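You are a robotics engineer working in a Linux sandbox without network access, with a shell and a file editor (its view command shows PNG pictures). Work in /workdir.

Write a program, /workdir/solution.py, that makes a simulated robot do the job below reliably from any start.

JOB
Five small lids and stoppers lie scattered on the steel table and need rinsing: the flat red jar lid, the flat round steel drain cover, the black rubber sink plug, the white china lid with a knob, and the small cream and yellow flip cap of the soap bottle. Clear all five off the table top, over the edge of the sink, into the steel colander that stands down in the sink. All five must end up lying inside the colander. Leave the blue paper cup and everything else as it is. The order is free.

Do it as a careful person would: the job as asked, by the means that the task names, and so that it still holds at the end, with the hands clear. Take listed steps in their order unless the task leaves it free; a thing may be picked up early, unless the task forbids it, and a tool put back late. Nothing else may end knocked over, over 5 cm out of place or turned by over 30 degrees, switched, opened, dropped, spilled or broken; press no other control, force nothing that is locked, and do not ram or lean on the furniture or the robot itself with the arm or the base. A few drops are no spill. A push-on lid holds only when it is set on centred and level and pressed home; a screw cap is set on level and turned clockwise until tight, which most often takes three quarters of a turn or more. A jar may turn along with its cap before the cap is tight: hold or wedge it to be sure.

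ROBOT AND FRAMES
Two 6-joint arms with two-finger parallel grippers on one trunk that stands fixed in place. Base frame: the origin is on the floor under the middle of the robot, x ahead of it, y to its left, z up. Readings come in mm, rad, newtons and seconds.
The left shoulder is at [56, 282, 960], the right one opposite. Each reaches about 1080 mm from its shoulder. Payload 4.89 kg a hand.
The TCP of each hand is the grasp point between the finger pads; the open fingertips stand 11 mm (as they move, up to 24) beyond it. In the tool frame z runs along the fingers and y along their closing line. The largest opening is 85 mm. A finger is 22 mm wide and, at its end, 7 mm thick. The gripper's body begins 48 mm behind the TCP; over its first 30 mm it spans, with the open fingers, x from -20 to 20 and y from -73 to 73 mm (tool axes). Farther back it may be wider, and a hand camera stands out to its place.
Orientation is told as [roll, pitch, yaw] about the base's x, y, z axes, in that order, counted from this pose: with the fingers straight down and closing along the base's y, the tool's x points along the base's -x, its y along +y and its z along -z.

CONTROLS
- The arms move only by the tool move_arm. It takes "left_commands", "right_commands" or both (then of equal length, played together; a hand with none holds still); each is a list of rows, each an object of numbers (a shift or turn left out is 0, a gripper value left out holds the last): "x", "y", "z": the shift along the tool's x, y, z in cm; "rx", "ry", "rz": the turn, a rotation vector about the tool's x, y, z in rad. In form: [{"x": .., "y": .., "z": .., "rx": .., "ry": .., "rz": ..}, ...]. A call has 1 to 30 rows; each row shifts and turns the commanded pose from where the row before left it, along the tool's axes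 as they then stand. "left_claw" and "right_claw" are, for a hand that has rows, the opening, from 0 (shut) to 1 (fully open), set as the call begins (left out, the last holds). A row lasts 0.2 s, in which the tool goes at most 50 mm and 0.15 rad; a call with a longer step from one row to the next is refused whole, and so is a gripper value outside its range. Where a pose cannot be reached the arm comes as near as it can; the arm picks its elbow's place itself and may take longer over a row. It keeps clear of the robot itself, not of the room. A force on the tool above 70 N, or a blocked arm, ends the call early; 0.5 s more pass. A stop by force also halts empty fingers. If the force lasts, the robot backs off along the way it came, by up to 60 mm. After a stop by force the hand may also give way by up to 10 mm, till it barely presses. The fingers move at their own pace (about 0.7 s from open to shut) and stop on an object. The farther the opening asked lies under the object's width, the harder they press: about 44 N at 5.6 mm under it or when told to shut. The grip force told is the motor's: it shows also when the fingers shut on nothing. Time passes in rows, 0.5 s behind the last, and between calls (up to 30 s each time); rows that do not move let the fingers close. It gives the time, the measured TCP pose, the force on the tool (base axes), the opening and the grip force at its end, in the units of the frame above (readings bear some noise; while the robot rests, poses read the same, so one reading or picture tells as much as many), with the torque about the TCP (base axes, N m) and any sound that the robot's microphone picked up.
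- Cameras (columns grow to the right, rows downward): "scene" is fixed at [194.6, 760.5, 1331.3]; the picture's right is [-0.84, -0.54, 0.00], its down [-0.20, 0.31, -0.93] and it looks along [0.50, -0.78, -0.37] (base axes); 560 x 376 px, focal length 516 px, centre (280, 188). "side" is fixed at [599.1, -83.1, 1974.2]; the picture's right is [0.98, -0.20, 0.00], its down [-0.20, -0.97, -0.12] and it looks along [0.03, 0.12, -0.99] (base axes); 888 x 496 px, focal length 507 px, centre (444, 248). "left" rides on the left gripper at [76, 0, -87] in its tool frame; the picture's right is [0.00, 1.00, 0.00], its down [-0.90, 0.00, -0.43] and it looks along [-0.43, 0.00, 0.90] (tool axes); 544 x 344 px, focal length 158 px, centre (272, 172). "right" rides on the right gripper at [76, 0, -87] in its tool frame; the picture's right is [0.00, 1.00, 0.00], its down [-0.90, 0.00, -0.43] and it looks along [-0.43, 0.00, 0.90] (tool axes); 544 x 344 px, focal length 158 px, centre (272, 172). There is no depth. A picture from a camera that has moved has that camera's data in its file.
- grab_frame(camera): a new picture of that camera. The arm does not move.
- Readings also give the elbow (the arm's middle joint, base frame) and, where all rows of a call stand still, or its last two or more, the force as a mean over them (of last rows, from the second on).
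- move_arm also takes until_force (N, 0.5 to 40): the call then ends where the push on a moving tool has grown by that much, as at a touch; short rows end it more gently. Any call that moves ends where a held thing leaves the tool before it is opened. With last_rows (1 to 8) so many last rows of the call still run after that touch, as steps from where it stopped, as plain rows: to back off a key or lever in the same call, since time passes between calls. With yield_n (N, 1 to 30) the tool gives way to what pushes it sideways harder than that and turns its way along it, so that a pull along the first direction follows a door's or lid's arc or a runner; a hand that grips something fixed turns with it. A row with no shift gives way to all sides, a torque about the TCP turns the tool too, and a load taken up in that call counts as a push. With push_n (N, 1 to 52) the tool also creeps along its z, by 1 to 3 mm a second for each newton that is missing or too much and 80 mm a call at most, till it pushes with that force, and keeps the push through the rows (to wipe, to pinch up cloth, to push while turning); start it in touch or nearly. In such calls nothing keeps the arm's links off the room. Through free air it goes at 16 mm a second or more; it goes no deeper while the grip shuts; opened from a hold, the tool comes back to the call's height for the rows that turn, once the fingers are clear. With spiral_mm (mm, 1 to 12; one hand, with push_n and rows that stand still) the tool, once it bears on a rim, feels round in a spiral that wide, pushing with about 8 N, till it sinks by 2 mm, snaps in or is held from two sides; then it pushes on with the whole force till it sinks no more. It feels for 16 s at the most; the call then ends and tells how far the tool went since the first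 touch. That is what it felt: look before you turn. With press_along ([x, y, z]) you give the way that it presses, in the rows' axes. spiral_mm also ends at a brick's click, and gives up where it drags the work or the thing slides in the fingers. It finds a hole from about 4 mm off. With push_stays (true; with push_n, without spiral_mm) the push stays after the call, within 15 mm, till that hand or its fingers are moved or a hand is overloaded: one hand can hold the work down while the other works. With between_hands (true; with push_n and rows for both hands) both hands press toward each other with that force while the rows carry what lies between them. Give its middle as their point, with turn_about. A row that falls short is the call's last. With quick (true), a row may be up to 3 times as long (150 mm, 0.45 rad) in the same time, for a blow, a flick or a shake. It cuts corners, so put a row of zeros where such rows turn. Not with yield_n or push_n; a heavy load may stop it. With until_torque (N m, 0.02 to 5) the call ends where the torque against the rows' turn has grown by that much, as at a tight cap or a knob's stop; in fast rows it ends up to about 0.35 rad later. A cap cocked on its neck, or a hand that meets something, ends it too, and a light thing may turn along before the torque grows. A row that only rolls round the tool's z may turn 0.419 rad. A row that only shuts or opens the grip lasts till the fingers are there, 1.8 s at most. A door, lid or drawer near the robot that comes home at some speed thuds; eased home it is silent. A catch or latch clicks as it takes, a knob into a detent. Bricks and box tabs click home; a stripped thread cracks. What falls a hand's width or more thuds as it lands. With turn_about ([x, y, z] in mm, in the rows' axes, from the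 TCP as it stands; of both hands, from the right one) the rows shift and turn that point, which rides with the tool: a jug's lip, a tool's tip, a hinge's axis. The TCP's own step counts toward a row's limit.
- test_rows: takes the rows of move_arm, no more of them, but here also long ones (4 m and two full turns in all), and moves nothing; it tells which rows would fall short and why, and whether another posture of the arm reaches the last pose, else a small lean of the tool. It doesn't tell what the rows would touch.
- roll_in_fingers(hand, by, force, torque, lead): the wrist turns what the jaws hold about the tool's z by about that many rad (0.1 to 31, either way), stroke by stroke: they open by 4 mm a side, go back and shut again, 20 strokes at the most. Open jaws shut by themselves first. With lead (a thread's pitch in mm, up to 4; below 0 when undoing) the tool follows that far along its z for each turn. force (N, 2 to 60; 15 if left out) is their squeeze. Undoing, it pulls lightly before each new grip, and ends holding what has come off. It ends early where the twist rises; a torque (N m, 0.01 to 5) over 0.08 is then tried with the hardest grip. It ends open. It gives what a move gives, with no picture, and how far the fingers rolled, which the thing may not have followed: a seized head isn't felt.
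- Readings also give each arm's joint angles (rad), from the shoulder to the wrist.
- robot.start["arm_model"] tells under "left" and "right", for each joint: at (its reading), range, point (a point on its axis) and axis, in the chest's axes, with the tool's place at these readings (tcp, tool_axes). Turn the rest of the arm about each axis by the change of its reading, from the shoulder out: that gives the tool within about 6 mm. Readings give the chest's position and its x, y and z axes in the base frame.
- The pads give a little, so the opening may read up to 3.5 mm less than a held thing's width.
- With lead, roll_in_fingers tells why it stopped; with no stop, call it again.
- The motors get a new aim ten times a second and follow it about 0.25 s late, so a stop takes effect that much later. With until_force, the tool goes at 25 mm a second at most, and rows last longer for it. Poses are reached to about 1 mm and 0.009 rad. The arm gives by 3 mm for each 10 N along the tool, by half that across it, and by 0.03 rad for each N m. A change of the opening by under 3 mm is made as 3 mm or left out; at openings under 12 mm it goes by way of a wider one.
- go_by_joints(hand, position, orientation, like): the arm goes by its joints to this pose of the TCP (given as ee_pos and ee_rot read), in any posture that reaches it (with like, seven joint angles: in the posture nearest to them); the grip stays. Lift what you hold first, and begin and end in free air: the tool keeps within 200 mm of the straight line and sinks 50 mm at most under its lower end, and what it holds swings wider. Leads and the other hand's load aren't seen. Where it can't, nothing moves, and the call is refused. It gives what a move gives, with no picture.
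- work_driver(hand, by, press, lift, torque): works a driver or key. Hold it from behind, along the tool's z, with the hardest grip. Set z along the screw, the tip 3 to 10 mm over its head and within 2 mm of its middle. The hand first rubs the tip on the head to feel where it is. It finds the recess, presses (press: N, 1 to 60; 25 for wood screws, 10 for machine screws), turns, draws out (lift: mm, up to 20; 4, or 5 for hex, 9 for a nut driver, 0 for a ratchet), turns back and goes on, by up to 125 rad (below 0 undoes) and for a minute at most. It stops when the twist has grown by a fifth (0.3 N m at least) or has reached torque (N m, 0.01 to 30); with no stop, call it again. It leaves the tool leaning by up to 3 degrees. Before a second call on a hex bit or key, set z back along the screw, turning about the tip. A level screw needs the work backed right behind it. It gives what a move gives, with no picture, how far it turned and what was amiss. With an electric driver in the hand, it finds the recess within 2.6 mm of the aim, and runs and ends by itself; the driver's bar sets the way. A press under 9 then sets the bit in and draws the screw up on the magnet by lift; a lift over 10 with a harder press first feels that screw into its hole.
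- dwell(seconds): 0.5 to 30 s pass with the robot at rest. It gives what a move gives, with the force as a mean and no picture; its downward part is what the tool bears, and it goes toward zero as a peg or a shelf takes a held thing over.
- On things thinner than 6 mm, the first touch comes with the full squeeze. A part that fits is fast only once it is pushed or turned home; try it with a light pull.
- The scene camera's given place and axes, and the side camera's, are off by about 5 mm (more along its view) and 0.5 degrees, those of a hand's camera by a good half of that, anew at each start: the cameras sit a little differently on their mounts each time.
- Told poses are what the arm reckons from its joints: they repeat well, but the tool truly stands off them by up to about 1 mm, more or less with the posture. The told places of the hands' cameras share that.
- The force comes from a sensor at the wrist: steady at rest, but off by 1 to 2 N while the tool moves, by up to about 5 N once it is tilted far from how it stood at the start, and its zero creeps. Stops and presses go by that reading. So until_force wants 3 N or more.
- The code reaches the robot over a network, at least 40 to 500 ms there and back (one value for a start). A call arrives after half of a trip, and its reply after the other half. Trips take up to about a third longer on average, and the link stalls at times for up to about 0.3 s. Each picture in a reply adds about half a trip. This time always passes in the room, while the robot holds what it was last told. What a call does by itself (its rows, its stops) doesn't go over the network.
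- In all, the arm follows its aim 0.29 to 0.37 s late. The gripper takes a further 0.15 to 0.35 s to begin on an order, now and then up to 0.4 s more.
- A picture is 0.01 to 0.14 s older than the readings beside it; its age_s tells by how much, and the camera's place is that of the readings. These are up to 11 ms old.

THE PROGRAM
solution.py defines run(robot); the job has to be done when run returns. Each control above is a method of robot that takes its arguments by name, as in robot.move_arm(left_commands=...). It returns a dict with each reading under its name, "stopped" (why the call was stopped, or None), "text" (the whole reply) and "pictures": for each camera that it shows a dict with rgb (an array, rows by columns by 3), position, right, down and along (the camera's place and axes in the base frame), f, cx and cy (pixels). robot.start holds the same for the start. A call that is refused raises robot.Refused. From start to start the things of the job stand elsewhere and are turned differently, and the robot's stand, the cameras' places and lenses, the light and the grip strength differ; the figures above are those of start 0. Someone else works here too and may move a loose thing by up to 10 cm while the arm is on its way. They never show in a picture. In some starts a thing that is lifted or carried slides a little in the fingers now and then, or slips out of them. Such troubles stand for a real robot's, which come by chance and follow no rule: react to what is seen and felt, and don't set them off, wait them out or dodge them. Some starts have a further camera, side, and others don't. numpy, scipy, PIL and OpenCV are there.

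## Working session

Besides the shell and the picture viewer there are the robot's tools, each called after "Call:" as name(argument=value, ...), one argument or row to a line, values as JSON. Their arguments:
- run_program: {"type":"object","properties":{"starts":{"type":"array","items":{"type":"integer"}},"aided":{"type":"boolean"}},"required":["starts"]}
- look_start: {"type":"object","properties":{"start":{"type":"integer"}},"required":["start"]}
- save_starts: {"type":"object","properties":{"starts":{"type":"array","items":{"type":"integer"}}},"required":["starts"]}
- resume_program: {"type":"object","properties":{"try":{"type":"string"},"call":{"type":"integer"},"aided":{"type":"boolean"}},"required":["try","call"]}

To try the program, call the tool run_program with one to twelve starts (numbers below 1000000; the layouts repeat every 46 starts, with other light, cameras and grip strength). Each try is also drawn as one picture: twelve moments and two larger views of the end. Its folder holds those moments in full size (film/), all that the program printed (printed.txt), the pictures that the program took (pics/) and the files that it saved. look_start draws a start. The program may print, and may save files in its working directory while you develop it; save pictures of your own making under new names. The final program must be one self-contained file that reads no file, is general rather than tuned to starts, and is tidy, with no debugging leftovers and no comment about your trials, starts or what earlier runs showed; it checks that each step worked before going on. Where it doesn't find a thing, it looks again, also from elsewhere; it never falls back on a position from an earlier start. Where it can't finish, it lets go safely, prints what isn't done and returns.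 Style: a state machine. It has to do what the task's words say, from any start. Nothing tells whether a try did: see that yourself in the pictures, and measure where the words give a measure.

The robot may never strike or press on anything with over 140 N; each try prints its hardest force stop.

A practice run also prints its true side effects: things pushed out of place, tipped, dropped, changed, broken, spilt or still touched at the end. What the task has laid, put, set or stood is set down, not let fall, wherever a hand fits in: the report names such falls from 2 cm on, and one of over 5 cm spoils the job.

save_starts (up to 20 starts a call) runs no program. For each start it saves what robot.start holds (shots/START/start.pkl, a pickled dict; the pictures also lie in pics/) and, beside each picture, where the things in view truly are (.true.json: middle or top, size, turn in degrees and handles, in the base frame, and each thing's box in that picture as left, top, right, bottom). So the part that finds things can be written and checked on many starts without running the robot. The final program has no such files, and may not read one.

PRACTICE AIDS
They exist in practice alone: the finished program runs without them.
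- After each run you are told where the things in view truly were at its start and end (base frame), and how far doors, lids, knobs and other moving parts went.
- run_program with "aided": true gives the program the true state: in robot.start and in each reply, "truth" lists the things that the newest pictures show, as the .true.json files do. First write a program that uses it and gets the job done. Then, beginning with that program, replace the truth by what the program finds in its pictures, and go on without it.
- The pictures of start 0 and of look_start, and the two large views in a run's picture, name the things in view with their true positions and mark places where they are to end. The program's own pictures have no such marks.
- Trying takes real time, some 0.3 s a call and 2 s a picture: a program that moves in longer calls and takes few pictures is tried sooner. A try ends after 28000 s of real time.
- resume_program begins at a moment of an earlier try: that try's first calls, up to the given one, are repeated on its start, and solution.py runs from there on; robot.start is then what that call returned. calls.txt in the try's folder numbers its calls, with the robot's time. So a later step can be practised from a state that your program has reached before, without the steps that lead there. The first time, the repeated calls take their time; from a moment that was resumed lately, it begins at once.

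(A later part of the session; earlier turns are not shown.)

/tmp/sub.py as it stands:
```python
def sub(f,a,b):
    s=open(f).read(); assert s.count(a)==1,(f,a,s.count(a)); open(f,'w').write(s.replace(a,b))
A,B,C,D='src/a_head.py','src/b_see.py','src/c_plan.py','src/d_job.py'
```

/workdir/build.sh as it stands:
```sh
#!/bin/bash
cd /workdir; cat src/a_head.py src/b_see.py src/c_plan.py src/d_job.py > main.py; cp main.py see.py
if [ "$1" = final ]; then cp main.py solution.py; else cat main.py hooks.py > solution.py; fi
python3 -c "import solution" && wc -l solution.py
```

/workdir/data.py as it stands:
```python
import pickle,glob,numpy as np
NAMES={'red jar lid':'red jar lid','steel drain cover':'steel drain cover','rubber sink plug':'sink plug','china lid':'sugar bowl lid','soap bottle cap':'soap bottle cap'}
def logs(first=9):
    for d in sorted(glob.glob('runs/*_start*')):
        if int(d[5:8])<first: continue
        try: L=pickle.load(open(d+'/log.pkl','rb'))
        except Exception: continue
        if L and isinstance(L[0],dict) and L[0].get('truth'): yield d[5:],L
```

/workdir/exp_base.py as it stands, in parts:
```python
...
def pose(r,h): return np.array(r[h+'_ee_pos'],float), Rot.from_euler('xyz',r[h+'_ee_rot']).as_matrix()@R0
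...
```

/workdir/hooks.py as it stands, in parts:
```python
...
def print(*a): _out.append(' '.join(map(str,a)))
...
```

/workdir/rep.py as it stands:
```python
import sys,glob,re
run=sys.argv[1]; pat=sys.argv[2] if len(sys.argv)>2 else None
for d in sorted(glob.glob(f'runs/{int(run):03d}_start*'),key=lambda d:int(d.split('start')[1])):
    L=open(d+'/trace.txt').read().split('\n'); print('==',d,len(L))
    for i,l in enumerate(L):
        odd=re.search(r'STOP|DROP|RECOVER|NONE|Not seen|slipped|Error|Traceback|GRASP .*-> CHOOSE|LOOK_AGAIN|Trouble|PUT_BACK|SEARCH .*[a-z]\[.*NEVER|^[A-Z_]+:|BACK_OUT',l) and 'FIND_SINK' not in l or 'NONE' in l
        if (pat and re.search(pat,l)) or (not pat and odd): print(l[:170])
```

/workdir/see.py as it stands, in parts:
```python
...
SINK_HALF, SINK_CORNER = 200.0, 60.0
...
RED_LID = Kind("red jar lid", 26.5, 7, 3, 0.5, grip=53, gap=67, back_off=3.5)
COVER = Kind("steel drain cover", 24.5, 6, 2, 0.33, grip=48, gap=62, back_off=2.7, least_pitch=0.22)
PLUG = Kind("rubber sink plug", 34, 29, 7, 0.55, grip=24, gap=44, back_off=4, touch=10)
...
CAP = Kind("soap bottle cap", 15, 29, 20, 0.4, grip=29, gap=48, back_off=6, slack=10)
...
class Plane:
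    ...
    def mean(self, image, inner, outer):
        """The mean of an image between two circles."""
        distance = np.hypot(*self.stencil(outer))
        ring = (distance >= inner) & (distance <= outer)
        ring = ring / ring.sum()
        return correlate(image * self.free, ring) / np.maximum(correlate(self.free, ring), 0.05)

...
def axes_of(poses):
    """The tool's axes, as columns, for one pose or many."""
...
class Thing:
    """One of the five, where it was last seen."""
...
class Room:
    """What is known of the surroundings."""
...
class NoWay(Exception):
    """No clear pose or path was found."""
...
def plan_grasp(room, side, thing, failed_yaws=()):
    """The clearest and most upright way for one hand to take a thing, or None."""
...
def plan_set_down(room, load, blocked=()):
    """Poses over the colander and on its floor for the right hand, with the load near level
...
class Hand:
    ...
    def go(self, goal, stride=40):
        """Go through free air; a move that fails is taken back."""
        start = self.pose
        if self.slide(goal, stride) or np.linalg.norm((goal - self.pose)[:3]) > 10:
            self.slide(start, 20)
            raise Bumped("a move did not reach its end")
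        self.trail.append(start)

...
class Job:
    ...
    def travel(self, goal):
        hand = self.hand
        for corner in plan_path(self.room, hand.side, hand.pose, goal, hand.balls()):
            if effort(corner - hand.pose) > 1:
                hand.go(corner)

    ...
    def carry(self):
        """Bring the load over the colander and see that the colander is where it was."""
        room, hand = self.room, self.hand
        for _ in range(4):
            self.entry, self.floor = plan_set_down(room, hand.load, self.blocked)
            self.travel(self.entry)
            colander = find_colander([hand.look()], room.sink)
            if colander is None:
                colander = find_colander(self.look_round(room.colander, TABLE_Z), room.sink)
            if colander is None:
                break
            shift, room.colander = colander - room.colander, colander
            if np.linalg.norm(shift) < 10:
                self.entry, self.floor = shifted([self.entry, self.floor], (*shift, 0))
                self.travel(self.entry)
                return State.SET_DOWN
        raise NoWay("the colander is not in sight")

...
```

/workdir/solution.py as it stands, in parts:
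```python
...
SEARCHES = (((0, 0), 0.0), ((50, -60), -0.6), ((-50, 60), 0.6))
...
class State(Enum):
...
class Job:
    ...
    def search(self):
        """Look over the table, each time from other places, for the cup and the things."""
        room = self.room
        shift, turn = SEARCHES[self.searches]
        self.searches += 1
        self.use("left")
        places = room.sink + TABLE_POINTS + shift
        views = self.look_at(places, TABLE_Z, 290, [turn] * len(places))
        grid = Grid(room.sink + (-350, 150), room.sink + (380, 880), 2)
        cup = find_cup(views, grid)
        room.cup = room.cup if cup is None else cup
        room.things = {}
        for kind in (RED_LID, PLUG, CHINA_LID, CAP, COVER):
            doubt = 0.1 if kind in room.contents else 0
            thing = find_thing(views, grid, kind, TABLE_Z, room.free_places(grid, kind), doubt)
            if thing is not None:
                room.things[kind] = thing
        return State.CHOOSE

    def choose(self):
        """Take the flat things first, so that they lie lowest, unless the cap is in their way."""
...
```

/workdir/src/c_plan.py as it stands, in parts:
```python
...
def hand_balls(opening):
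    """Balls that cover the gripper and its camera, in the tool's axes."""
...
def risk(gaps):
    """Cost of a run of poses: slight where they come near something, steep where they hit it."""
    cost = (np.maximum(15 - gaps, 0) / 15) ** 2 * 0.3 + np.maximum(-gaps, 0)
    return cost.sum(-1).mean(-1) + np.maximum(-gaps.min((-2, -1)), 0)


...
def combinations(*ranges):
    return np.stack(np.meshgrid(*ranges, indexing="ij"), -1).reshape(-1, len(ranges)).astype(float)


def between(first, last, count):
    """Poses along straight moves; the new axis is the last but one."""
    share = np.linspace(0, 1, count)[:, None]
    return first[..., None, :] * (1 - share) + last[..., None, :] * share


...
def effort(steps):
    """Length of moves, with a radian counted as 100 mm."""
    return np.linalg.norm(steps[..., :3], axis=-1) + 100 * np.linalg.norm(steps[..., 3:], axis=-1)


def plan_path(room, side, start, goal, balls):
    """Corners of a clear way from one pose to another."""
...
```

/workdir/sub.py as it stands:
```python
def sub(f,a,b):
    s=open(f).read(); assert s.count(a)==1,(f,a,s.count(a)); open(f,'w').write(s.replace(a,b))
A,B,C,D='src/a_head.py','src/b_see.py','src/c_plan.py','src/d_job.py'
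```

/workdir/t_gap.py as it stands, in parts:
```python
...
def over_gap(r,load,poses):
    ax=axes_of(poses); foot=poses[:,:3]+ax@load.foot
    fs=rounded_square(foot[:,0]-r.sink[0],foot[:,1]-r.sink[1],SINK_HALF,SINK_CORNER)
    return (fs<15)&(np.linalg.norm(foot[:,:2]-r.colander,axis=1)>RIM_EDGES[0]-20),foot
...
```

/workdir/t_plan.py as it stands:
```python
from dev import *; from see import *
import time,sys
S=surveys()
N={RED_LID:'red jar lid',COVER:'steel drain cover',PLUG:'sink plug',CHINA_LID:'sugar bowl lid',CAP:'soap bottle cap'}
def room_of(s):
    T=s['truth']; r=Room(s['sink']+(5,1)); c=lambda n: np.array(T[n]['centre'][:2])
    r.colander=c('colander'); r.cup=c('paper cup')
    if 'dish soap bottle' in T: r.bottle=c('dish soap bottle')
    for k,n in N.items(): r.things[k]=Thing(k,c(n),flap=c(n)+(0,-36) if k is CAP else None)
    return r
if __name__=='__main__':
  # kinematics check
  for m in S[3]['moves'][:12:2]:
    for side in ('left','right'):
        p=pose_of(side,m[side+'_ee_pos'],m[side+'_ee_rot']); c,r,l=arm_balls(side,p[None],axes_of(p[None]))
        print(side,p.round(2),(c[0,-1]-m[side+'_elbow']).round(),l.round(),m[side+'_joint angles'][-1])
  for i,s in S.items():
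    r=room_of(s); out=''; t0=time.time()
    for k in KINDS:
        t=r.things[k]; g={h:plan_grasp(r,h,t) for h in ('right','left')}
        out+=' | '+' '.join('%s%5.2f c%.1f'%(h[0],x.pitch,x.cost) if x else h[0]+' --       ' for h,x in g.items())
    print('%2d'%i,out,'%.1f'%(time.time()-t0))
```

```bash
cd /workdir; python3 rep.py 21; sed -n '9,20p' runs/021_start97/trace.txt | cut -c1-170; grep -E "^ *(4[89]|5[0-9]|6[0-2]) " runs/021_start97/moves.txt | cut -c1-330
```

```text
== runs/021_start97 59
   STOP 53 stopped in row 16 (right hand): the held thing left the tool; the commanded pose is now the measured one
   STOP?  53 heard: thud
The steel drain cover has slipped out of the fingers.
 52 113s CARRY        col [ 829 -276]e[-3 -1] floor [ 798.82 -256.45  763.8     2.49   -0.24   -0.2 ] -> RECOVER
 54 130s RECOVER      steel drain cover in - out - z 738.0 tilt 90 -> CHOOSE
   STOP 93 stopped in row 7 (right hand): the held thing left the tool; the commanded pose is now the measured one
The rubber sink plug has slipped out of the fingers.
 91 201s SET_DOWN     w 0.0 true [821.0, -250.0, 749.0] tilt 0 -> RECOVER
 94 221s RECOVER      rubber sink plug in [ 820 -252]e[-1 -2] out - z 749.0 tilt 0 -> CHOOSE
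Not seen in the colander: steel drain cover.
== runs/021_start98 46
 77 158s APPROACH     [589  11]e[-32  65] -> LOOK_AGAIN
 80 165s LOOK_AGAIN   [621 -55]e[ 0 -1] -> CHOOSE
== runs/021_start101 46
 76 146s APPROACH     [644  85]e[-73 -33] -> LOOK_AGAIN
 79 153s LOOK_AGAIN   [721 121]e[4 3] -> CHOOSE
== runs/021_start104 43
== runs/021_start105 43
== runs/021_start110 39
== runs/021_start111 43
== runs/021_start114 39
== runs/021_start116 39
== runs/021_start117 47
== runs/021_start118 51
== runs/021_start213 47
 42  90s VERIFY       red jar lid in [ 853 -286]e[-3  2] out - z 738.0 tilt 0 -> CHOOSE
 44  90s CHOOSE       steel drain cover right pitch 0.22 yaw 0.49 -> APPROACH
 44  95s APPROACH     [653  49]e[0 0] -> GRASP
 46 106s GRASP        w 48.3 true [648.0, 46.0, 939.0] tilt 0 -> CARRY
   STOP 53 stopped in row 16 (right hand): the held thing left the tool; the commanded pose is now the measured one
   STOP?  53 heard: thud
The steel drain cover has slipped out of the fingers.
 52 113s CARRY        col [ 829 -276]e[-3 -1] floor [ 798.82 -256.45  763.8     2.49   -0.24   -0.2 ] -> RECOVER
 54 130s RECOVER      steel drain cover in - out - z 738.0 tilt 90 -> CHOOSE
 64 130s CHOOSE       rubber sink plug left pitch 0.30 yaw -0.00 -> APPROACH
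 64 139s APPROACH     [994 280]e[ 4 -1] -> GRASP
 67 152s GRASP        w 24.0 true [978.0, 281.0, 962.0] tilt 0 -> BRING_NEARER
 48 GRASP      right rows 1   pos [647.8, 46.2, 952.6] rot [0.0, -0.227, 0.487] f [-0.3, 0.4, 0.6] w 62.1 j [0.49, 0.56, 0.0, 1.415, 2.203, 1.571, 0.003] [647.22  46.01 952.47   0.49   0.2    0.11] |  
 49 GRASP      right rows 9 F pos [652.6, 49.1, 924.1] rot [0.0, -0.225, 0.497] f [-0.2, 0.3, 1.8] w 62.1 j [0.49, 0.6, 0.0, 1.426, 2.253, 1.569, -0.005] [654.29  49.79 917.47   0.49   0.2    0.11] | stopped in row 9 (right hand): the force on the tool changed by as much as was asked; the commanded  
 50 GRASP      right rows 1   pos [652.6, 49.1, 926.4] rot [0.0, -0.227, 0.496] f [-0.8, 0.0, 0.5] w 62.1 j [0.49, 0.599, 0.0, 1.424, 2.25, 1.569, -0.005] [652.6   49.1  926.8    0.5    0.2    0.11] |  
 51 GRASP      right rows 1   pos [652.6, 49.0, 927.3] rot [-0.002, -0.22, 0.498] f [-0.6, 0.8, 0.8] w 48.3 j [0.492, 0.599, 0.0, 1.417, 2.238, 1.573, -0.005] [652.6   49.1  926.8    0.5    0.2    0.11] |  
 52 GRASP      right rows 3   pos [647.3, 45.7, 959.8] rot [-0.002, -0.222, 0.487] f [-1.3, 0.2, 0.2] w 48.3 j [0.492, 0.553, 0.0, 1.403, 2.18, 1.573, 0.003] [647.22  46.01 960.47   0.49   0.2    0.11] |  
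 53 CARRY      right rows 19   pos [757.5, -192.3, 935.4] rot [0.204, 0.037, 2.126] f [0.4, -1.1, 0.0] w 33.6 j [0.168, 0.74, 0.0, 1.045, 1.609, 1.681, -1.944] [ 782.   -247.02  930.      2.49   -0.24   -0.2 ] | stopped in row 16 (right hand): the held thing left the tool; the commanded pose is now the measured 
 55 RECOVER    right rows 17   pos [893.9, -109.4, 997.9] rot [0.037, -0.15, 0.143] f [-0.7, 0.4, 0.1] w 0.0 j [0.197, 0.976, 0.0, 0.534, 1.662, 1.543, 0.054] [ 894.06 -109.64  997.03    0.15    0.15    0.05] |  
 56 RECOVER    right rows 1   pos [893.9, -109.3, 997.4] rot [0.037, -0.15, 0.143] f [-0.2, 0.1, 0.1] w 85.2 j [0.197, 0.974, 0.0, 0.538, 1.665, 1.543, 0.054] [ 894.06 -109.64  997.03    0.15    0.15    0.05] |  
 58 RECOVER    right rows 4   pos [755.9, -98.8, 995.1] rot [-0.003, -0.004, 0.258] f [-0.2, -0.4, 0.1] w 85.2 j [0.258, 0.675, 0.0, 1.037, 1.716, 1.574, -0.002] [756.67 -98.17 995.     0.26   0.     0.  ] |  
 60 RECOVER    right rows 5   pos [756.1, -282.4, 994.1] rot [-0.073, -0.012, 0.019] f [-0.7, 0.6, 0.0] w 85.2 j [0.031, 0.534, 0.0, 1.274, 1.817, 1.644, 0.01] [ 755.29 -281.9   994.83    0.01    0.01   -0.08] |  
 62 RECOVER    right rows 4   pos [892.7, -338.0, 995.8] rot [-0.057, 0.03, -0.054] f [0.8, 0.0, 0.6] w 85.2 j [-0.047, 0.946, 0.0, 0.543, 1.459, 1.627, 0.007] [ 892.66 -338.24  993.93   -0.05   -0.03   -0.05] |  
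```

```bash
cd /workdir && cat > t_hold.py <<'EOF'
from main import *
from data import logs,NAMES
import collections,sys
R=collections.defaultdict(list)
for name,L in logs(int(sys.argv[1])):
    for e in L:
        if e['state']=='CARRY' and e['laden'] and NAMES[e['kind']] in e['now']:
            t=e['truth'][NAMES[e['kind']]]; p=e['pose']; q=(np.array(t['centre'])-p[:3])@axes_of(p)
            R[e['kind']].append((name,q))
for k,v in R.items():
    Q=np.array([q for n,q in v]); m=np.median(Q,0); print(k,len(v),'median',m.round(1),'sd',Q.std(0).round(1),'z pct',np.percentile(Q[:,2],[0,10,50,90,100]).round(1))
    print('    ',[(n,q.round(0).tolist()) for n,q in v if abs(q[2]-m[2])>2.2 or abs(q[0]-m[0])>9])
EOF
python3 t_hold.py 12; grep -h -E "slipped" runs/01[2-9]*/trace.txt runs/02*/trace.txt | sort | uniq -c; grep -l slipped runs/01[2356]*/trace.txt runs/02*/trace.txt
```

```text
red jar lid 55 median [ 1.5  0.1 17.9] sd [3.2 0.5 1. ] z pct [11.5 17.2 17.9 18.7 19.7]
     [('016_start75', [6.0, 0.0, 11.0])]
steel drain cover 49 median [ 3.5 -0.  20.4] sd [2.8 0.4 1.1] z pct [19.1 19.4 20.4 22.3 25.1]
     [('013_start15', [6.0, 1.0, 23.0]), ('013_start17', [5.0, 0.0, 25.0]), ('015_start3', [4.0, 0.0, 23.0])]
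rubber sink plug 56 median [ 1.6 -0.1 23.1] sd [3.2 0.6 2. ] z pct [21.7 22.3 23.1 24.7 33.3]
     [('012_start5', [4.0, 1.0, 29.0]), ('013_start12', [-2.0, 1.0, 27.0]), ('021_start213', [2.0, -0.0, 31.0]), ('021_start97', [1.0, -0.0, 33.0])]
china lid 55 median [ 0.8  0.  26. ] sd [2.9 0.5 2.8] z pct [24.2 24.9 26.  30.3 37.9]
     [('012_start1', [-2.0, -0.0, 31.0]), ('012_start13', [-2.0, 0.0, 28.0]), ('012_start22', [3.0, 0.0, 29.0]), ('013_start47', [0.0, -0.0, 33.0]), ('014_start21', [0.0, -1.0, 33.0]), ('015_start0', [4.0, -0.0, 30.0]), ('015_start2', [5.0, -0.0, 38.0]), ('015_start75', [-5.0, -0.0, 30.0]), ('021_start114', [0.0, 0.0, 37.0]), ('021_start213', [-3.0, -1.0, 30.0])]
soap bottle cap 62 median [-0.7  0.1 13.6] sd [3.5 0.7 1.8] z pct [ 7.1 12.  13.6 15.8 16.6]
     [('012_start13', [-3.0, -0.0, 17.0]), ('012_start18', [-4.0, -0.0, 11.0]), ('012_start29', [-0.0, 0.0, 16.0]), ('013_start19', [-1.0, 0.0, 16.0]), ('013_start8', [-3.0, 0.0, 16.0]), ('014_start121', [5.0, -2.0, 10.0]), ('014_start21', [9.0, -1.0, 7.0]), ('014_start64', [-11.0, -4.0, 15.0]), ('014_start71', [3.0, -0.0, 9.0]), ('015_start2', [-1.0, -1.0, 16.0]), ('016_start167', [0.0, -1.0, 16.0]), ('021_start111', [-2.0, 1.0, 16.0])]
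      9 The china lid has slipped out of the fingers.
      6 The red jar lid has slipped out of the fingers.
      5 The rubber sink plug has slipped out of the fingers.
      5 The soap bottle cap has slipped out of the fingers.
      9 The steel drain cover has slipped out of the fingers.
runs/012_start18/trace.txt
runs/012_start25/trace.txt
runs/012_start5/trace.txt
runs/013_start17/trace.txt
runs/013_start75/trace.txt
runs/021_start97/trace.txt
```

```bash
cd /workdir && cat >> src/c_plan.py <<'EOF'


def plan_bank(room, entry, balls):
    """A pose over the table, turned like the entry, from which the way over the open part of
    the sink is short and straight. What falls there is out of the hand's reach."""
    x, z = combinations(entry[0] + np.arange(-240, 41, 20), np.arange(960, 1100, 20)).T
    banks = np.c_[x, np.full_like(x, room.sink[1] + SINK_HALF + 75), z, np.tile(entry[3:], (len(x), 1))]
    ends = np.tile(entry, (len(x), 1))
    ends[:, 2] = z
    gaps = room.gaps("right", np.hstack([between(banks, ends, 12), between(ends, entry[None], 4)]), balls)
    best = np.argmin(risk(gaps) + effort(banks - entry) / 300 + z / 300)
    return [banks[best], ends[best]] if gaps[best].min() > 0 else []
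EOF
./build.sh; cat > t_gap2.py <<'EOF'
from t_gap import *
X=[]; miss=0
for i,r,load,h,e,f in cases:
    balls=np.vstack([hand_balls(load.kind.grip),load.balls]); t0=time.time()
    try:
        b=plan_bank(r,e,balls); miss+=not b
        path=[h]
        for g in b[:1]+[e]: path+=plan_path(r,'right',path[-1],g,balls)
    except NoWay as ex: print(i,load.kind.name,ex); continue
    T=G=0; zmax=0
    for a,c in zip(path[:-1],path[1:]):
        d=c-a
        if effort(d)<=1: continue
        n=int(max(np.linalg.norm(d[:3])/48,(abs(d[3])+np.linalg.norm(d[4:]))/0.14))+1
        g,foot=over_gap(r,load,between(a,c,100)); T+=0.2*n+0.8; G+=0.2*n*g.mean()+0.8*g[-1]; zmax=max(zmax,foot[:,2].max())
    X.append((T,G,zmax,time.time()-t0))
    if G>0.9 or not b: print(i,load.kind.name,'T %.1f gap %.1f zmax %.0f'%(T,G,zmax),len(path),b and (b[0][:3]-e[:3]).round())
X=np.array(X); np.set_printoptions(suppress=True); print(len(X),miss,'mean T,G,z,cpu',X.mean(0).round(2),'90%',np.percentile(X,90,0).round(2),'max',X.max(0).round(2))
EOF
python3 t_gap2.py
```

```text
1308 solution.py
2 rubber sink plug T 6.2 gap 1.2 zmax 953 5 [  0. 200.  30.]
2 china lid T 9.2 gap 1.2 zmax 955 7 [-20. 256.  30.]
4 china lid T 5.4 gap 1.3 zmax 955 5 [  0. 223.  30.]
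5 china lid T 5.4 gap 1.6 zmax 955 5 [-60. 314.  30.]
6 china lid T 6.0 gap 1.5 zmax 955 5 [-20. 292.  30.]
7 china lid T 6.6 gap 1.7 zmax 955 5 [-180.  329.   30.]
8 china lid T 6.2 gap 1.0 zmax 983 5 [-240.  342.   90.]
11 china lid T 5.4 gap 1.2 zmax 955 5 [  0. 270.  30.]
12 china lid T 5.4 gap 1.5 zmax 955 5 [-40. 254.  30.]
13 rubber sink plug T 6.6 gap 2.5 zmax 953 7 [-40. 315.  30.]
13 china lid T 6.6 gap 1.8 zmax 955 5 [-240.  333.   30.]
13 soap bottle cap T 7.4 gap 1.9 zmax 963 5 [-120.  282.   30.]
15 china lid T 8.6 gap 1.3 zmax 983 7 [ 40. 267.  30.]
16 china lid T 6.4 gap 1.3 zmax 955 5 [-20. 278.  30.]
18 china lid T 9.4 gap 1.6 zmax 956 7 [  0. 289.  30.]
19 china lid T 5.6 gap 1.5 zmax 955 5 [  0. 259.  30.]
22 red jar lid T 8.0 gap 1.3 zmax 962 7 [ 40. 240.  30.]
22 china lid T 9.2 gap 1.3 zmax 963 7 [ 40. 249.  30.]
23 rubber sink plug T 8.6 gap 1.2 zmax 962 7 [-20. 198.  30.]
25 rubber sink plug T 6.6 gap 1.3 zmax 953 5 [-20. 200.  30.]
25 china lid T 6.4 gap 1.5 zmax 955 5 [-40. 253.  30.]
26 china lid T 5.6 gap 2.5 zmax 955 5 [-20. 293.  30.]
29 red jar lid T 7.4 gap 2.4 zmax 1015 5 [-80. 321.  70.]
29 steel drain cover T 6.2 gap 2.6 zmax 1005 5 [-100.  294.   70.]
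29 china lid T 8.0 gap 1.5 zmax 969 5 [-100.  335.   50.]
29 soap bottle cap T 8.8 gap 3.4 zmax 963 4 []
46 china lid T 6.0 gap 1.3 zmax 955 5 [  0. 246.  30.]
150 1 mean T,G,z,cpu [  5.69   0.77 954.     0.95] 90% [  7.64   1.35 963.     1.52] max [   9.6     3.45 1014.89    2.76]
```

```bash
cd /workdir && python3 - <<'EOF'
from sub import *
s=open(C).read(); s=s[:s.index('def plan_bank(')]
s+='''def plan_crossing(room, entry, balls):
    """A short straight way from over the table to over the entry, with the hand turned already:
    what falls beside the colander is out of reach. Empty if there is no such way."""
    x, z = combinations(entry[0] + np.arange(-240, 41, 20), np.arange(965, 1110, 20)).T
    ends = np.tile(entry, (len(x), 1))
    ends[:, 2] = z
    banks = np.c_[x, np.full_like(x, room.sink[1] + SINK_HALF + 75), ends[:, 2:]]
    way = np.hstack([between(banks, ends, 20), between(ends, entry[None], 6)])
    gaps = room.gaps("right", way, balls)
    best = np.argmin(risk(gaps) + (effort(banks - ends) + z) / 300)
    return [banks[best], ends[best]] if gaps[best].min() > 0 else []
'''
open(C,'w').write(s)
sub('t_gap2.py','plan_bank','plan_crossing')
sub('t_gap2.py',"for g in b[:1]+[e]: path+=plan_path(r,'right',path[-1],g,balls)","""if b: path+=plan_path(r,'right',h,b[0],balls)+[b[1]]
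        path+=plan_path(r,'right',path[-1],e,balls)""")
EOF
./build.sh; python3 t_gap2.py
```

```text
1309 solution.py
7 soap bottle cap T 6.4 gap 0.9 zmax 963 4 [-80. 328.  35.]
13 china lid T 5.6 gap 0.9 zmax 955 4 [-240.  333.   35.]
29 soap bottle cap T 8.8 gap 3.4 zmax 963 4 []
150 1 mean T,G,z,cpu [  6.09   0.59 954.77   0.26] 90% [  8.02   0.8  963.     1.16] max [ 10.8    3.45 989.26   2.69]
```

```bash
cd /workdir && python3 - <<'EOF'
from sub import *
sub(C,'''    what falls beside the colander is out of reach. Empty if there is no such way."""''','''    what falls beside the colander is out of reach."""''')
sub(C,'''    return [banks[best], ends[best]] if gaps[best].min() > 0 else []
''','''    if gaps[best].min() < 0:
        raise NoWay("no straight way over the sink")
    return banks[best], ends[best]
''')
sub(D,'''            self.entry, self.floor = plan_set_down(room, hand.load, self.blocked)
            self.travel(self.entry)
''','''            self.entry, self.floor = plan_set_down(room, hand.load, self.blocked)
            if hand.pose[1] > room.sink[1] + SINK_HALF:
                with suppress(NoWay):
                    bank, over = plan_crossing(room, self.entry, hand.balls())
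                    self.travel(bank)
                    hand.go(over, 48)
            self.travel(self.entry)
''')
sub('hooks.py',"_ARM=[]","_ARM=[(RED_LID,'table',0),(COVER,'table',0)]")
EOF
./build.sh
```

```text
1316 solution.py
```

Call:
run_program(
  starts=[97,143,259,163,145,153],
  aided=true,
)

```text
start 97: the program ran to its end; ended at 514 s after 228 calls; force stops 0; side effects: none; picture: runs/022_start97/film.png
truly, at the start (base frame, mm): sink plug middle [990.0, 281.0, 918.0], turned 127.0 degrees; colander middle [832.0, -275.0, 775.0], turned -175.0 degrees; sugar bowl lid middle [669.0, 488.0, 922.0], turned -160.0 degrees; soap bottle cap middle [865.0, 100.0, 918.0], turned -90.0 degrees; red jar lid middle [605.0, 130.0, 907.0], turned -90.0 degrees; steel drain cover middle [653.0, 49.0, 907.0], turned 105.0 degrees
truly, at the end (base frame, mm): sink plug middle [817.0, -241.0, 756.0], turned 141.0 degrees; colander middle [831.0, -270.0, 775.0], turned -177.0 degrees; sugar bowl lid middle [862.0, -275.0, 766.0], turned 173.0 degrees; soap bottle cap middle [788.0, -300.0, 750.0], turned 90.0 degrees; red jar lid middle [850.0, -276.0, 738.0], turned -150.0 degrees; steel drain cover middle [805.0, -248.0, 738.0], turned -45.0 degrees; dish soap bottle middle [696.0, -484.0, 1029.0], turned 88.0 degrees; paper cup middle [805.0, 430.0, 947.0], turned -90.0 degrees
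truly, parts that move: tap spout turns from 0 (shut) to 140 (open) degrees: 0 at the start, 0 to 0 on the way, 0 at the end; soap bottle flip lid turns from 0 (shut) to 165 (open) degrees: 152 at the start, 152 to 152.2 on the way, 152.2 at the end; tap lever turns from 0 (shut) to 42 (open) degrees: 0 at the start, 0 to 0 on the way, 0 at the end; tap temperature knob turns from 0 (shut) to 90 (open) degrees: -0 at the start, -0 to -0 on the way, -0 at the end

start 143: the program ran to its end; ended at 412 s after 208 calls; force stops 0; side effects: none; picture: runs/022_start143/film.png
truly, at the start (base frame, mm): sink plug middle [990.0, 281.0, 918.0], turned 127.0 degrees; colander middle [832.0, -275.0, 775.0], turned -175.0 degrees; sugar bowl lid middle [669.0, 488.0, 922.0], turned -160.0 degrees; soap bottle cap middle [865.0, 100.0, 918.0], turned -90.0 degrees; red jar lid middle [605.0, 130.0, 907.0], turned -90.0 degrees; steel drain cover middle [653.0, 49.0, 907.0], turned 105.0 degrees; paper cup middle [805.0, 430.0, 947.0], turned -90.0 degrees
truly, at the end (base frame, mm): sink plug middle [837.0, -236.0, 758.0], turned 142.0 degrees; colander middle [831.0, -271.0, 775.0], turned -173.0 degrees; sugar bowl lid middle [798.0, -284.0, 767.0], turned 126.0 degrees; soap bottle cap middle [864.0, -278.0, 756.0], turned -5.0 degrees; red jar lid middle [863.0, -281.0, 738.0], turned -156.0 degrees; steel drain cover middle [797.0, -270.0, 738.0], turned -123.0 degrees; dish soap bottle middle [696.0, -484.0, 1029.0], turned 88.0 degrees; paper cup middle [805.0, 430.0, 947.0], turned -90.0 degrees
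truly, parts that move: tap spout turns from 0 (shut) to 140 (open) degrees: 0 at the start, 0 to 0 on the way, 0 at the end; soap bottle flip lid turns from 0 (shut) to 165 (open) degrees: 152 at the start, 152 to 152.2 on the way, 152.2 at the end; tap lever turns from 0 (shut) to 42 (open) degrees: 0 at the start, 0 to 0 on the way, 0 at the end; tap temperature knob turns from 0 (shut) to 90 (open) degrees: -0 at the start, -0 to -0 on the way, -0 at the end

start 259: the program ran to its end; ended at 449 s after 228 calls; force stops 0; side effects: none; picture: runs/022_start259/film.png
truly, at the start (base frame, mm): sink plug middle [941.0, 141.0, 918.0], turned -150.0 degrees; colander middle [908.0, -316.0, 775.0], turned 99.0 degrees; sugar bowl lid middle [698.0, 412.0, 922.0], turned -97.0 degrees; soap bottle cap middle [858.0, 50.0, 918.0], turned -90.0 degrees; red jar lid middle [598.0, 80.0, 907.0], turned -90.0 degrees; steel drain cover middle [727.0, -8.0, 907.0], turned 24.0 degrees; dish soap bottle middle [591.0, -414.0, 1029.0], turned 81.0 degrees; paper cup middle [798.0, 380.0, 947.0], turned -90.0 degrees; soap bottle flip lid middle [858.0, 14.0, 927.0], turned to 152.0 degrees (shut 0.0, open 165.0)
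truly, at the end (base frame, mm): sink plug middle [878.0, -347.0, 755.0], turned 77.0 degrees; colander middle [902.0, -326.0, 775.0], turned 101.0 degrees; sugar bowl lid middle [930.0, -328.0, 766.0], turned 90.0 degrees; soap bottle cap middle [879.0, -282.0, 747.0], turned -125.0 degrees; red jar lid middle [931.0, -315.0, 738.0], turned -176.0 degrees; steel drain cover middle [877.0, -333.0, 738.0], turned -156.0 degrees; dish soap bottle middle [591.0, -414.0, 1029.0], turned 81.0 degrees; paper cup middle [798.0, 380.0, 947.0], turned -90.0 degrees
truly, parts that move: soap bottle flip lid turns from 0 (shut) to 165 (open) degrees: 152 at the start, 152 to 152.1 on the way, 152.1 at the end; tap spout turns from 0 (shut) to 140 (open) degrees: 0 at the start, 0 to 0 on the way, 0 at the end; tap lever turns from 0 (shut) to 42 (open) degrees: 0 at the start, 0 to 0 on the way, 0 at the end; tap temperature knob turns from 0 (shut) to 90 (open) degrees: -0 at the start, -0 to -0 on the way, -0 at the end; can opener crank turns from 0 (shut) to 360 (open) degrees: 0 at the start, 0 to 0 on the way, 0 at the end

start 163: the program ran to its end; ended at 375 s after 211 calls; force stops 0; side effects: none; picture: runs/022_start163/film.png
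truly, at the start (base frame, mm): sink plug middle [759.0, 212.0, 918.0], turned -158.0 degrees; colander middle [820.0, -266.0, 775.0], turned 47.0 degrees; sugar bowl lid middle [609.0, 418.0, 922.0], turned 96.0 degrees; soap bottle cap middle [845.0, 50.0, 918.0], turned -90.0 degrees; red jar lid middle [585.0, 80.0, 907.0], turned -90.0 degrees; steel drain cover middle [921.0, 90.0, 907.0], turned 86.0 degrees; dish soap bottle middle [548.0, -415.0, 1029.0], turned 170.0 degrees; paper cup middle [785.0, 380.0, 947.0], turned -90.0 degrees
truly, at the end (base frame, mm): sink plug middle [802.0, -228.0, 754.0], turned -90.0 degrees; colander middle [820.0, -256.0, 775.0], turned 43.0 degrees; sugar bowl lid middle [854.0, -249.0, 766.0], turned 77.0 degrees; soap bottle cap middle [805.0, -278.0, 749.0], turned -157.0 degrees; red jar lid middle [848.0, -266.0, 738.0], turned -113.0 degrees; steel drain cover middle [848.0, -275.0, 745.0], turned 4.0 degrees; dish soap bottle middle [548.0, -415.0, 1029.0], turned 170.0 degrees; paper cup middle [785.0, 380.0, 947.0], turned -90.0 degrees
truly, parts that move: tap spout turns from 0 (shut) to 140 (open) degrees: 0 at the start, 0 to 0 on the way, 0 at the end; soap bottle flip lid turns from 0 (shut) to 165 (open) degrees: 152 at the start, 152 to 152.1 on the way, 152.1 at the end; tap lever turns from 0 (shut) to 42 (open) degrees: 0 at the start, 0 to 0 on the way, 0 at the end; tap temperature knob turns from 0 (shut) to 90 (open) degrees: -0 at the start, -0 to -0 on the way, -0 at the end; can opener crank turns from 0 (shut) to 360 (open) degrees: 0 at the start, 0 to 0 on the way, 0 at the end

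start 145: the program ran to its end; ended at 320 s after 180 calls; force stops 0; side effects: none; picture: runs/022_start145/film.png
truly, at the start (base frame, mm): sink plug middle [626.0, 201.0, 918.0], turned 107.0 degrees; colander middle [781.0, -376.0, 775.0], turned -98.0 degrees; sugar bowl lid middle [509.0, 128.0, 922.0], turned 136.0 degrees; soap bottle cap middle [775.0, 0.0, 918.0], turned -90.0 degrees; red jar lid middle [515.0, 30.0, 907.0], turned -90.0 degrees; steel drain cover middle [543.0, -86.0, 907.0], turned -103.0 degrees; paper cup middle [715.0, 330.0, 947.0], turned -90.0 degrees; dish soap bottle middle [562.0, -577.0, 1029.0], turned -83.0 degrees
truly, at the end (base frame, mm): sink plug middle [753.0, -388.0, 754.0], turned 70.0 degrees; colander middle [782.0, -376.0, 775.0], turned -97.0 degrees; sugar bowl lid middle [818.0, -384.0, 768.0], turned 72.0 degrees; soap bottle cap middle [798.0, -343.0, 763.0], turned 90.0 degrees; red jar lid middle [810.0, -392.0, 738.0], turned -169.0 degrees; steel drain cover middle [773.0, -342.0, 738.0], turned 13.0 degrees; dish soap bottle middle [562.0, -577.0, 1029.0], turned -83.0 degrees; paper cup middle [715.0, 330.0, 947.0], turned -90.0 degrees
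truly, parts that move: can opener head slides from 0 (shut) to 100 (open) mm: -0 at the start, -0 to -0 on the way, -0 at the end; soap bottle flip lid turns from 0 (shut) to 165 (open) degrees: 152 at the start, 152 to 152.1 on the way, 152.1 at the end; tap spout turns from 0 (shut) to 140 (open) degrees: 0 at the start, 0 to 0 on the way, 0 at the end; tap lever turns from 0 (shut) to 42 (open) degrees: 0 at the start, 0 to 0 on the way, 0 at the end; tap temperature knob turns from 0 (shut) to 90 (open) degrees: -0 at the start, -0 to -0 on the way, -0 at the end; can opener crank turns from 0 (shut) to 360 (open) degrees: 0 at the start, 0 to 0 on the way, 0 at the end

start 153: the program ran to its end; ended at 351 s after 204 calls; force stops 0; side effects: none; picture: runs/022_start153/film.png
truly, at the start (base frame, mm): sink plug middle [846.0, 298.0, 918.0], turned 135.0 degrees; colander middle [791.0, -265.0, 775.0], turned -136.0 degrees; sugar bowl lid middle [513.0, 205.0, 922.0], turned 98.0 degrees; soap bottle cap middle [783.0, 50.0, 918.0], turned -90.0 degrees; red jar lid middle [523.0, 80.0, 907.0], turned -90.0 degrees; steel drain cover middle [679.0, 95.0, 907.0], turned -51.0 degrees; paper cup middle [723.0, 380.0, 947.0], turned -90.0 degrees; soap bottle flip lid middle [783.0, 14.0, 927.0], turned to 152.0 degrees (shut 0.0, open 165.0)
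truly, at the end (base frame, mm): sink plug middle [765.0, -247.0, 753.0], turned 67.0 degrees; colander middle [791.0, -264.0, 775.0], turned -136.0 degrees; sugar bowl lid middle [819.0, -246.0, 763.0], turned 88.0 degrees; soap bottle cap middle [762.0, -281.0, 762.0], turned -128.0 degrees; red jar lid middle [822.0, -252.0, 738.0], turned -93.0 degrees; steel drain cover middle [789.0, -298.0, 738.0], turned -173.0 degrees; paper cup middle [723.0, 380.0, 947.0], turned -90.0 degrees; dish soap bottle middle [730.0, -544.0, 1029.0], turned 85.0 degrees
truly, parts that move: soap bottle flip lid turns from 0 (shut) to 165 (open) degrees: 152 at the start, 152 to 152.1 on the way, 152.1 at the end; tap spout turns from 0 (shut) to 140 (open) degrees: 0 at the start, 0 to 0 on the way, 0 at the end; tap lever turns from 0 (shut) to 42 (open) degrees: 0 at the start, 0 to 0 on the way, 0 at the end; tap temperature knob turns from 0 (shut) to 90 (open) degrees: -0 at the start, -0 to -0 on the way, -0 at the end; silver drive wheel turns from 0 (shut) to 360 (open) degrees: 0 at the start, 0 to 0 on the way, 0 at the end
```

```bash
cd /workdir && sed -i 's/^_ARM=\[.*/_ARM=[]/' hooks.py; python3 rep.py 22 'RECOVER  |STOP|Trouble|LOOK_AGAIN  |GRASP .*-> CHOOSE|Not seen|SET_DOWN .*-> CARRY' | cut -c1-140
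```

```text
== runs/022_start97 65
 36  82s RECOVER      red jar lid in - out [638 107]e[ 0 -1] z 907.0 tilt 0 -> CHOOSE
 76 173s RECOVER      steel drain cover in - out [695  30]e[1 0] z 907.0 tilt 0 -> CHOOSE
== runs/022_start143 58
 36  71s RECOVER      red jar lid in - out [638 109]e[-1  1] z 907.0 tilt 0 -> CHOOSE
== runs/022_start145 53
 38  67s RECOVER      red jar lid in - out [546  12]e[2 2] z 907.0 tilt 0 -> CHOOSE
 77 133s RECOVER      steel drain cover in - out [584 -67]e[3 3] z 907.0 tilt 0 -> CHOOSE
== runs/022_start153 60
 36  60s RECOVER      red jar lid in - out [561  64]e[ 1 -1] z 907.0 tilt 0 -> CHOOSE
 77 130s RECOVER      steel drain cover in - out [700  58]e[0 0] z 907.0 tilt 0 -> CHOOSE
 86 141s LOOK_AGAIN   [738 -15]e[-2  0] -> CHOOSE
== runs/022_start163 61
 38  68s RECOVER      red jar lid in - out [621  62]e[0 1] z 907.0 tilt 0 -> CHOOSE
 77 135s RECOVER      steel drain cover in - out [884 105]e[1 0] z 907.0 tilt 0 -> CHOOSE
== runs/022_start259 64
 38  77s RECOVER      red jar lid in - out [642  59]e[ 3 -1] z 907.0 tilt 0 -> CHOOSE
 78 157s RECOVER      steel drain cover in - out [770  -2]e[3 1] z 907.0 tilt 0 -> CHOOSE
110 221s LOOK_AGAIN   [892 153]e[3 1] -> CHOOSE
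```

```bash
cd /workdir && cat > t_reach.py <<'EOF'
from main import *
for sink in ((845,-337),(845,-237)):
  r=Room(np.array(sink,float)); r.colander=r.sink+(20,0); r.cup=r.sink+(-5,667); r.bottle=r.sink+(-100,-260)
  for k in (PLUG,COVER,CAP):
    print(sink,k.name)
    for y in np.arange(230,860,70)+r.sink[1]:
        row=''
        for x in range(545,1170,40):
            t=Thing(k,np.array([x,y]),flap=np.array([x,y-36]) if k is CAP else None)
            if np.linalg.norm(t.place-r.cup)<35+k.radius: row+='  O '; continue
            if 600<x<900 and np.linalg.norm(t.place-r.cup)>140: row+='  . '; continue
            g=[g for g in (plan_grasp(r,s,t) for s in ('left','right')) if g]
            g=min(g,key=lambda g:g.cost) if g else None
            row+=' %s%2.0f'%(g.side[0],abs(g.pitch)*10) if g else '  - '
        print('%4d'%y,row,flush=True)
    print('    ',''.join('%4d'%x for x in range(545,1170,40)))
  break
EOF
timeout 570 python3 t_reach.py
```

```text
(845, -337) rubber sink plug
-107  l 0 l 0  .   .   .   .   .   .   .  r 2 r 2 r 4 r 5 r 7  -   - 
 -37  l 0 l 0  .   .   .   .   .   .   .  r 2 r 3 r 4 r 6 r 8  -   - 
  33  l 0 l 0  .   .   .   .   .   .   .  l 2 l 4 l 4 l 7 l 9  -   - 
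 103  l 0 l 0  .   .   .   .   .   .   .  l 2 l 2 l 4 l 5 l 7  -   - 
 173  l 0 l 0  .   .   .   .   .   .   .  l 1 l 2 l 3 l 4 l 6  -   - 
 243  l 0 l 0  .   .   .  l 0 l 0 l 0 l 0 l 0 l 2 l 2 l 4 l 5  -   - 
 313  l 0 l 0  .   .  l 0 l 0  O   O   O   O  l 1 l 2 l 4 l 5 l 7  - 
 383  l 0 l 0  .   .   .  l 0 l 1  O   O  l 0 l 1 l 2 l 4 l 5  -   - 
 453  l 0 l 0  .   .   .   .  l 0 l 0 l 0 l 0 l 1 l 2 l 4  -   -   - 
      545 585 625 665 705 745 785 825 865 905 945 9851025106511051145
(845, -337) steel drain cover
-107  l 2 l 2  .   .   .   .   .   .   .  r 2 r 2 r 4 r 5 r 7  -   - 
 -37  l 2 l 2  .   .   .   .   .   .   .  r 2 r 3 r 4 r 6 r 8  -   - 
  33  l 2 l 2  .   .   .   .   .   .   .  l 2 l 3 l 4 l 7  -   -   - 
 103  l 2 l 2  .   .   .   .   .   .   .  l 2 l 2 l 4 l 5  -   -   - 
 173  l 2 l 2  .   .   .   .   .   .   .  l 2 l 2 l 3 l 4 l 6  -   - 
 243  l 2 l 2  .   .   .  l 2 l 2 l 2 l 2 l 2 l 2 l 2 l 4 l 5  -   - 
 313  l 2 l 2  .   .  l 2 l 2  O   O   O   -  l 2 l 2 l 4 l 5 l 7  - 
 383  l 2 l 2  .   .   .  l 2 l 2  O   O  l 2 l 2 l 2 l 3 l 6  -   - 
 453  l 2 l 2  .   .   .   .  l 2 l 2 l 2 l 2 l 2 l 2 l 3  -   -   - 
      545 585 625 665 705 745 785 825 865 905 945 9851025106511051145
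(845, -337) soap bottle cap
-107  l 0 l 0  .   .   .   .   .   .   .  r 2 r 3 r 4 r 6 r 9  -   - 
 -37  l 0 l 0  .   .   .   .   .   .   .  r 3 r 4 r 5 r 7  -   -   - 
  33  r 0 r 0  .   .   .   .   .   .   .  l 3 l 4 l 5 l 7  -   -   - 
 103  r 0 r 0  .   .   .   .   .   .   .  l 2 l 3 l 4 l 6  -   -   - 
 173  r 0 r 0  .   .   .   .   .   .   .  l 1 l 3 l 4 l 5 l 7  -   - 
 243  r 0 r 0  .   .   .  l 0 l 1 l 1 l 1 l 1 l 2 l 4 l 5 l 7  -   - 
 313  r 1 l 0  .   .  l 0 l 2  -   O   O   -  l 1 l 3 l 4 l 6 l 9  - 
 383  l 0 l 0  .   .   .  l 1 l 2 l 4 l 3 l 1 l 2 l 3 l 5 l 7  -   - 
 453  l 0 l 0  .   .   .   .  l 0 l 1 l 1 l 1 l 2 l 3  -   -   -   - 
      545 585 625 665 705 745 785 825 865 905 945 9851025106511051145
```

```bash
cd /workdir && python3 - <<'EOF'
from sub import *
sub(D,'''                room.things[kind] = thing
        return State.CHOOSE

    def choose(self):''','''                room.things[kind] = thing
        return State.SEARCH if room.cup is None and self.searches < len(SEARCHES) else State.CHOOSE

    def choose(self):''')
EOF
./build.sh final; awk 'length>100{print FILENAME": "FNR": "length}' solution.py; python3 -m pyflakes solution.py 2>&1 | head; python3 - <<'EOF'
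import ast,re,collections
src=open('/workdir/solution.py').read(); t=ast.parse(src)
names=[n.name for n in ast.walk(t) if isinstance(n,(ast.FunctionDef,ast.ClassDef))]
for n in t.body:
    if isinstance(n,ast.Assign):
        for x in ast.walk(n.targets[0]):
            if isinstance(x,ast.Name): names.append(x.id)
for n in names:
    if len(re.findall(r'\b%s\b'%n,src))<2: print('once:',n)
EOF
sed -n '/^class Job/,$p' solution.py | sed -n '20,330p' | grep -n "" | sed -n '75,200p' | cut -d: -f2-
```

```text
1253 solution.py
python3.13: No module named pyflakes
once: pinpoint_bottle
once: choose
once: approach
once: look_again
once: bring_nearer
once: set_down
once: verify
once: recover
once: put_back
once: finish
        room = self.room
        return [kind for kind in KINDS
                if room is None or kind in room.things or kind not in room.contents]

    def count_in(self, thing):
        self.room.contents[thing.kind] = thing.moved(-self.room.colander)

    # ---- states

    def find_sink(self):
        """Find the sink, the colander and the bottle from above them all."""
        left, right = self.hands["left"], self.hands["right"]
        for hand in (left, right):
            hand.set_opening(FULLY_OPEN)
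            hand.go(shifted(hand.pose, (0, 0, PARKED[hand.side][2] - hand.pose[2])))
        left.go(PARKED["left"])
        views = []
        for lookouts in (LOOKOUTS, MORE_LOOKOUTS):
            for pose in lookouts:
                right.go(pose)
                views.append(right.look())
            sink = find_sink(views)
            if sink is not None:
                self.room = room = Room(sink)
                room.colander, room.bottle = find_colander(views, sink), find_bottle(views, sink)
                if room.colander is not None and room.bottle is not None:
                    break
        if self.room is None or self.room.colander is None:
            raise NoWay("the sink with the colander is not in sight")
        return State.SEARCH if self.room.bottle is None else State.PINPOINT_BOTTLE

    def pinpoint_bottle(self):
        """The bottle may be in the arm's way: see it from straight above, where there is room."""
        room, hand = self.room, self.hand
        above = np.array([*room.bottle, 1312, 0.9, 0, 0])
        above = shifted(above, -axes_of(above) @ CAMERA)
        if room.gaps("right", above, hand.balls()).min() > 5:
            self.travel(above)
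            bottle = find_bottle_below(hand.look())
            if bottle is not None:
                room.bottle, room.bottle_doubt = bottle, 11.0
        return State.SEARCH

    def search(self):
        """Look over the table, each time from other places, for the cup and the things."""
        room = self.room
        shift, turn = SEARCHES[self.searches]
        self.searches += 1
        self.use("left")
        places = room.sink + TABLE_POINTS + shift
        views = self.look_at(places, TABLE_Z, 290, [turn] * len(places))
        grid = Grid(room.sink + (-350, 150), room.sink + (380, 880), 2)
        cup = find_cup(views, grid)
        room.cup = room.cup if cup is None else cup
        room.things = {}
        for kind in (RED_LID, PLUG, CHINA_LID, CAP, COVER):
            doubt = 0.1 if kind in room.contents else 0
            thing = find_thing(views, grid, kind, TABLE_Z, room.free_places(grid, kind), doubt)
            if thing is not None:
                room.things[kind] = thing
        return State.SEARCH if room.cup is None and self.searches < len(SEARCHES) else State.CHOOSE

    def choose(self):
        """Take the flat things first, so that they lie lowest, unless the cap is in their way."""
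        room = self.room
        wanted = [kind for kind in self.left_over() if self.tries[kind] < MOST_TRIES]
        if self.troubles >= MOST_TROUBLES:
            return State.FINISH
        known = [room.things[kind] for kind in wanted if kind in room.things]
        cap = room.things.get(CAP)
        if cap is not None:
            known.sort(key=lambda thing: thing is not cap and
                       np.linalg.norm(thing.place - cap.flap) < thing.kind.radius + 30)
        for thing in known:
            self.thing, self.grasp_plan = thing, self.best_grasp(thing)
            if self.grasp_plan is not None:
                self.tries[thing.kind] += 1
                return State.APPROACH
        return State.SEARCH if self.searches < (len(SEARCHES) if wanted else 1) else State.FINISH

    def approach(self):
        """Hover over the thing and see that it is still there."""
        self.use(self.grasp_plan.side)
        self.hand.set_opening(FULLY_OPEN)
        self.travel(self.grasp_plan.hover)
        thing = self.find_near([self.hand.look()], self.thing, 20)
        if thing is None or thing.shift_from(self.thing) > MOST_SHIFT:
            return State.LOOK_AGAIN
        self.thing = self.room.things[thing.kind] = thing
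        return State.GRASP

    def look_again(self):
        """Draw back and seek the thing round its old place."""
        hand, room, last = self.hand, self.room, self.thing
        hand.draw_back()
        del room.things[last.kind]
        thing = self.find_near(self.look_round(last.place, TABLE_Z), last, 135)
        if thing is None:
            return State.CHOOSE
        self.thing = room.things[last.kind] = thing
        if thing.shift_from(last) > MOST_SHIFT:
            return State.CHOOSE
        self.travel(self.grasp_plan.hover)
        return State.GRASP

    def grasp(self):
        """Feel down beside the thing's grip, shut, lift, and check that it is held."""
        hand, thing, kind, plan = self.hand, self.thing, self.thing.kind, self.grasp_plan
        (hover,), (touch,) = grasp_poses(thing, plan.hover[3:4], np.array([plan.pitch]))
        hand.set_opening(kind.gap)
        hand.go(hover)
        hand.feel(beyond(hover, touch, 7))
        if hand.pose[2] < touch[2] + 4.5:
            hand.go(shifted(hand.pose, (0, 0, kind.back_off)))
            hand.set_opening(0)
            if abs(hand.width - kind.grip) < kind.slack:
                del self.room.things[kind]
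                self.room.contents.pop(kind, None)
                self.searches, self.blocked = 0, []
                hand.load, hand.trail = Load.taken(thing, hand.pose, plan.pitch), []
                hand.go(shifted(hover, (0, 0, 8)), 12)
                fit = hand.side == "right" and abs(plan.pitch) < MOST_PITCH_TO_CARRY
                return State.CARRY if fit else State.BRING_NEARER
            hand.set_opening(kind.gap)
        hand.go(hover, 20)
        self.shun_grasp()
```

```bash
cd /workdir && ./build.sh final && wc -l solution.py && python3 -c "import ast;ast.parse(open('solution.py').read())" && grep -n "truth\|open(\|pickle" solution.py | head
```

```text
1253 solution.py
1253 solution.py
```

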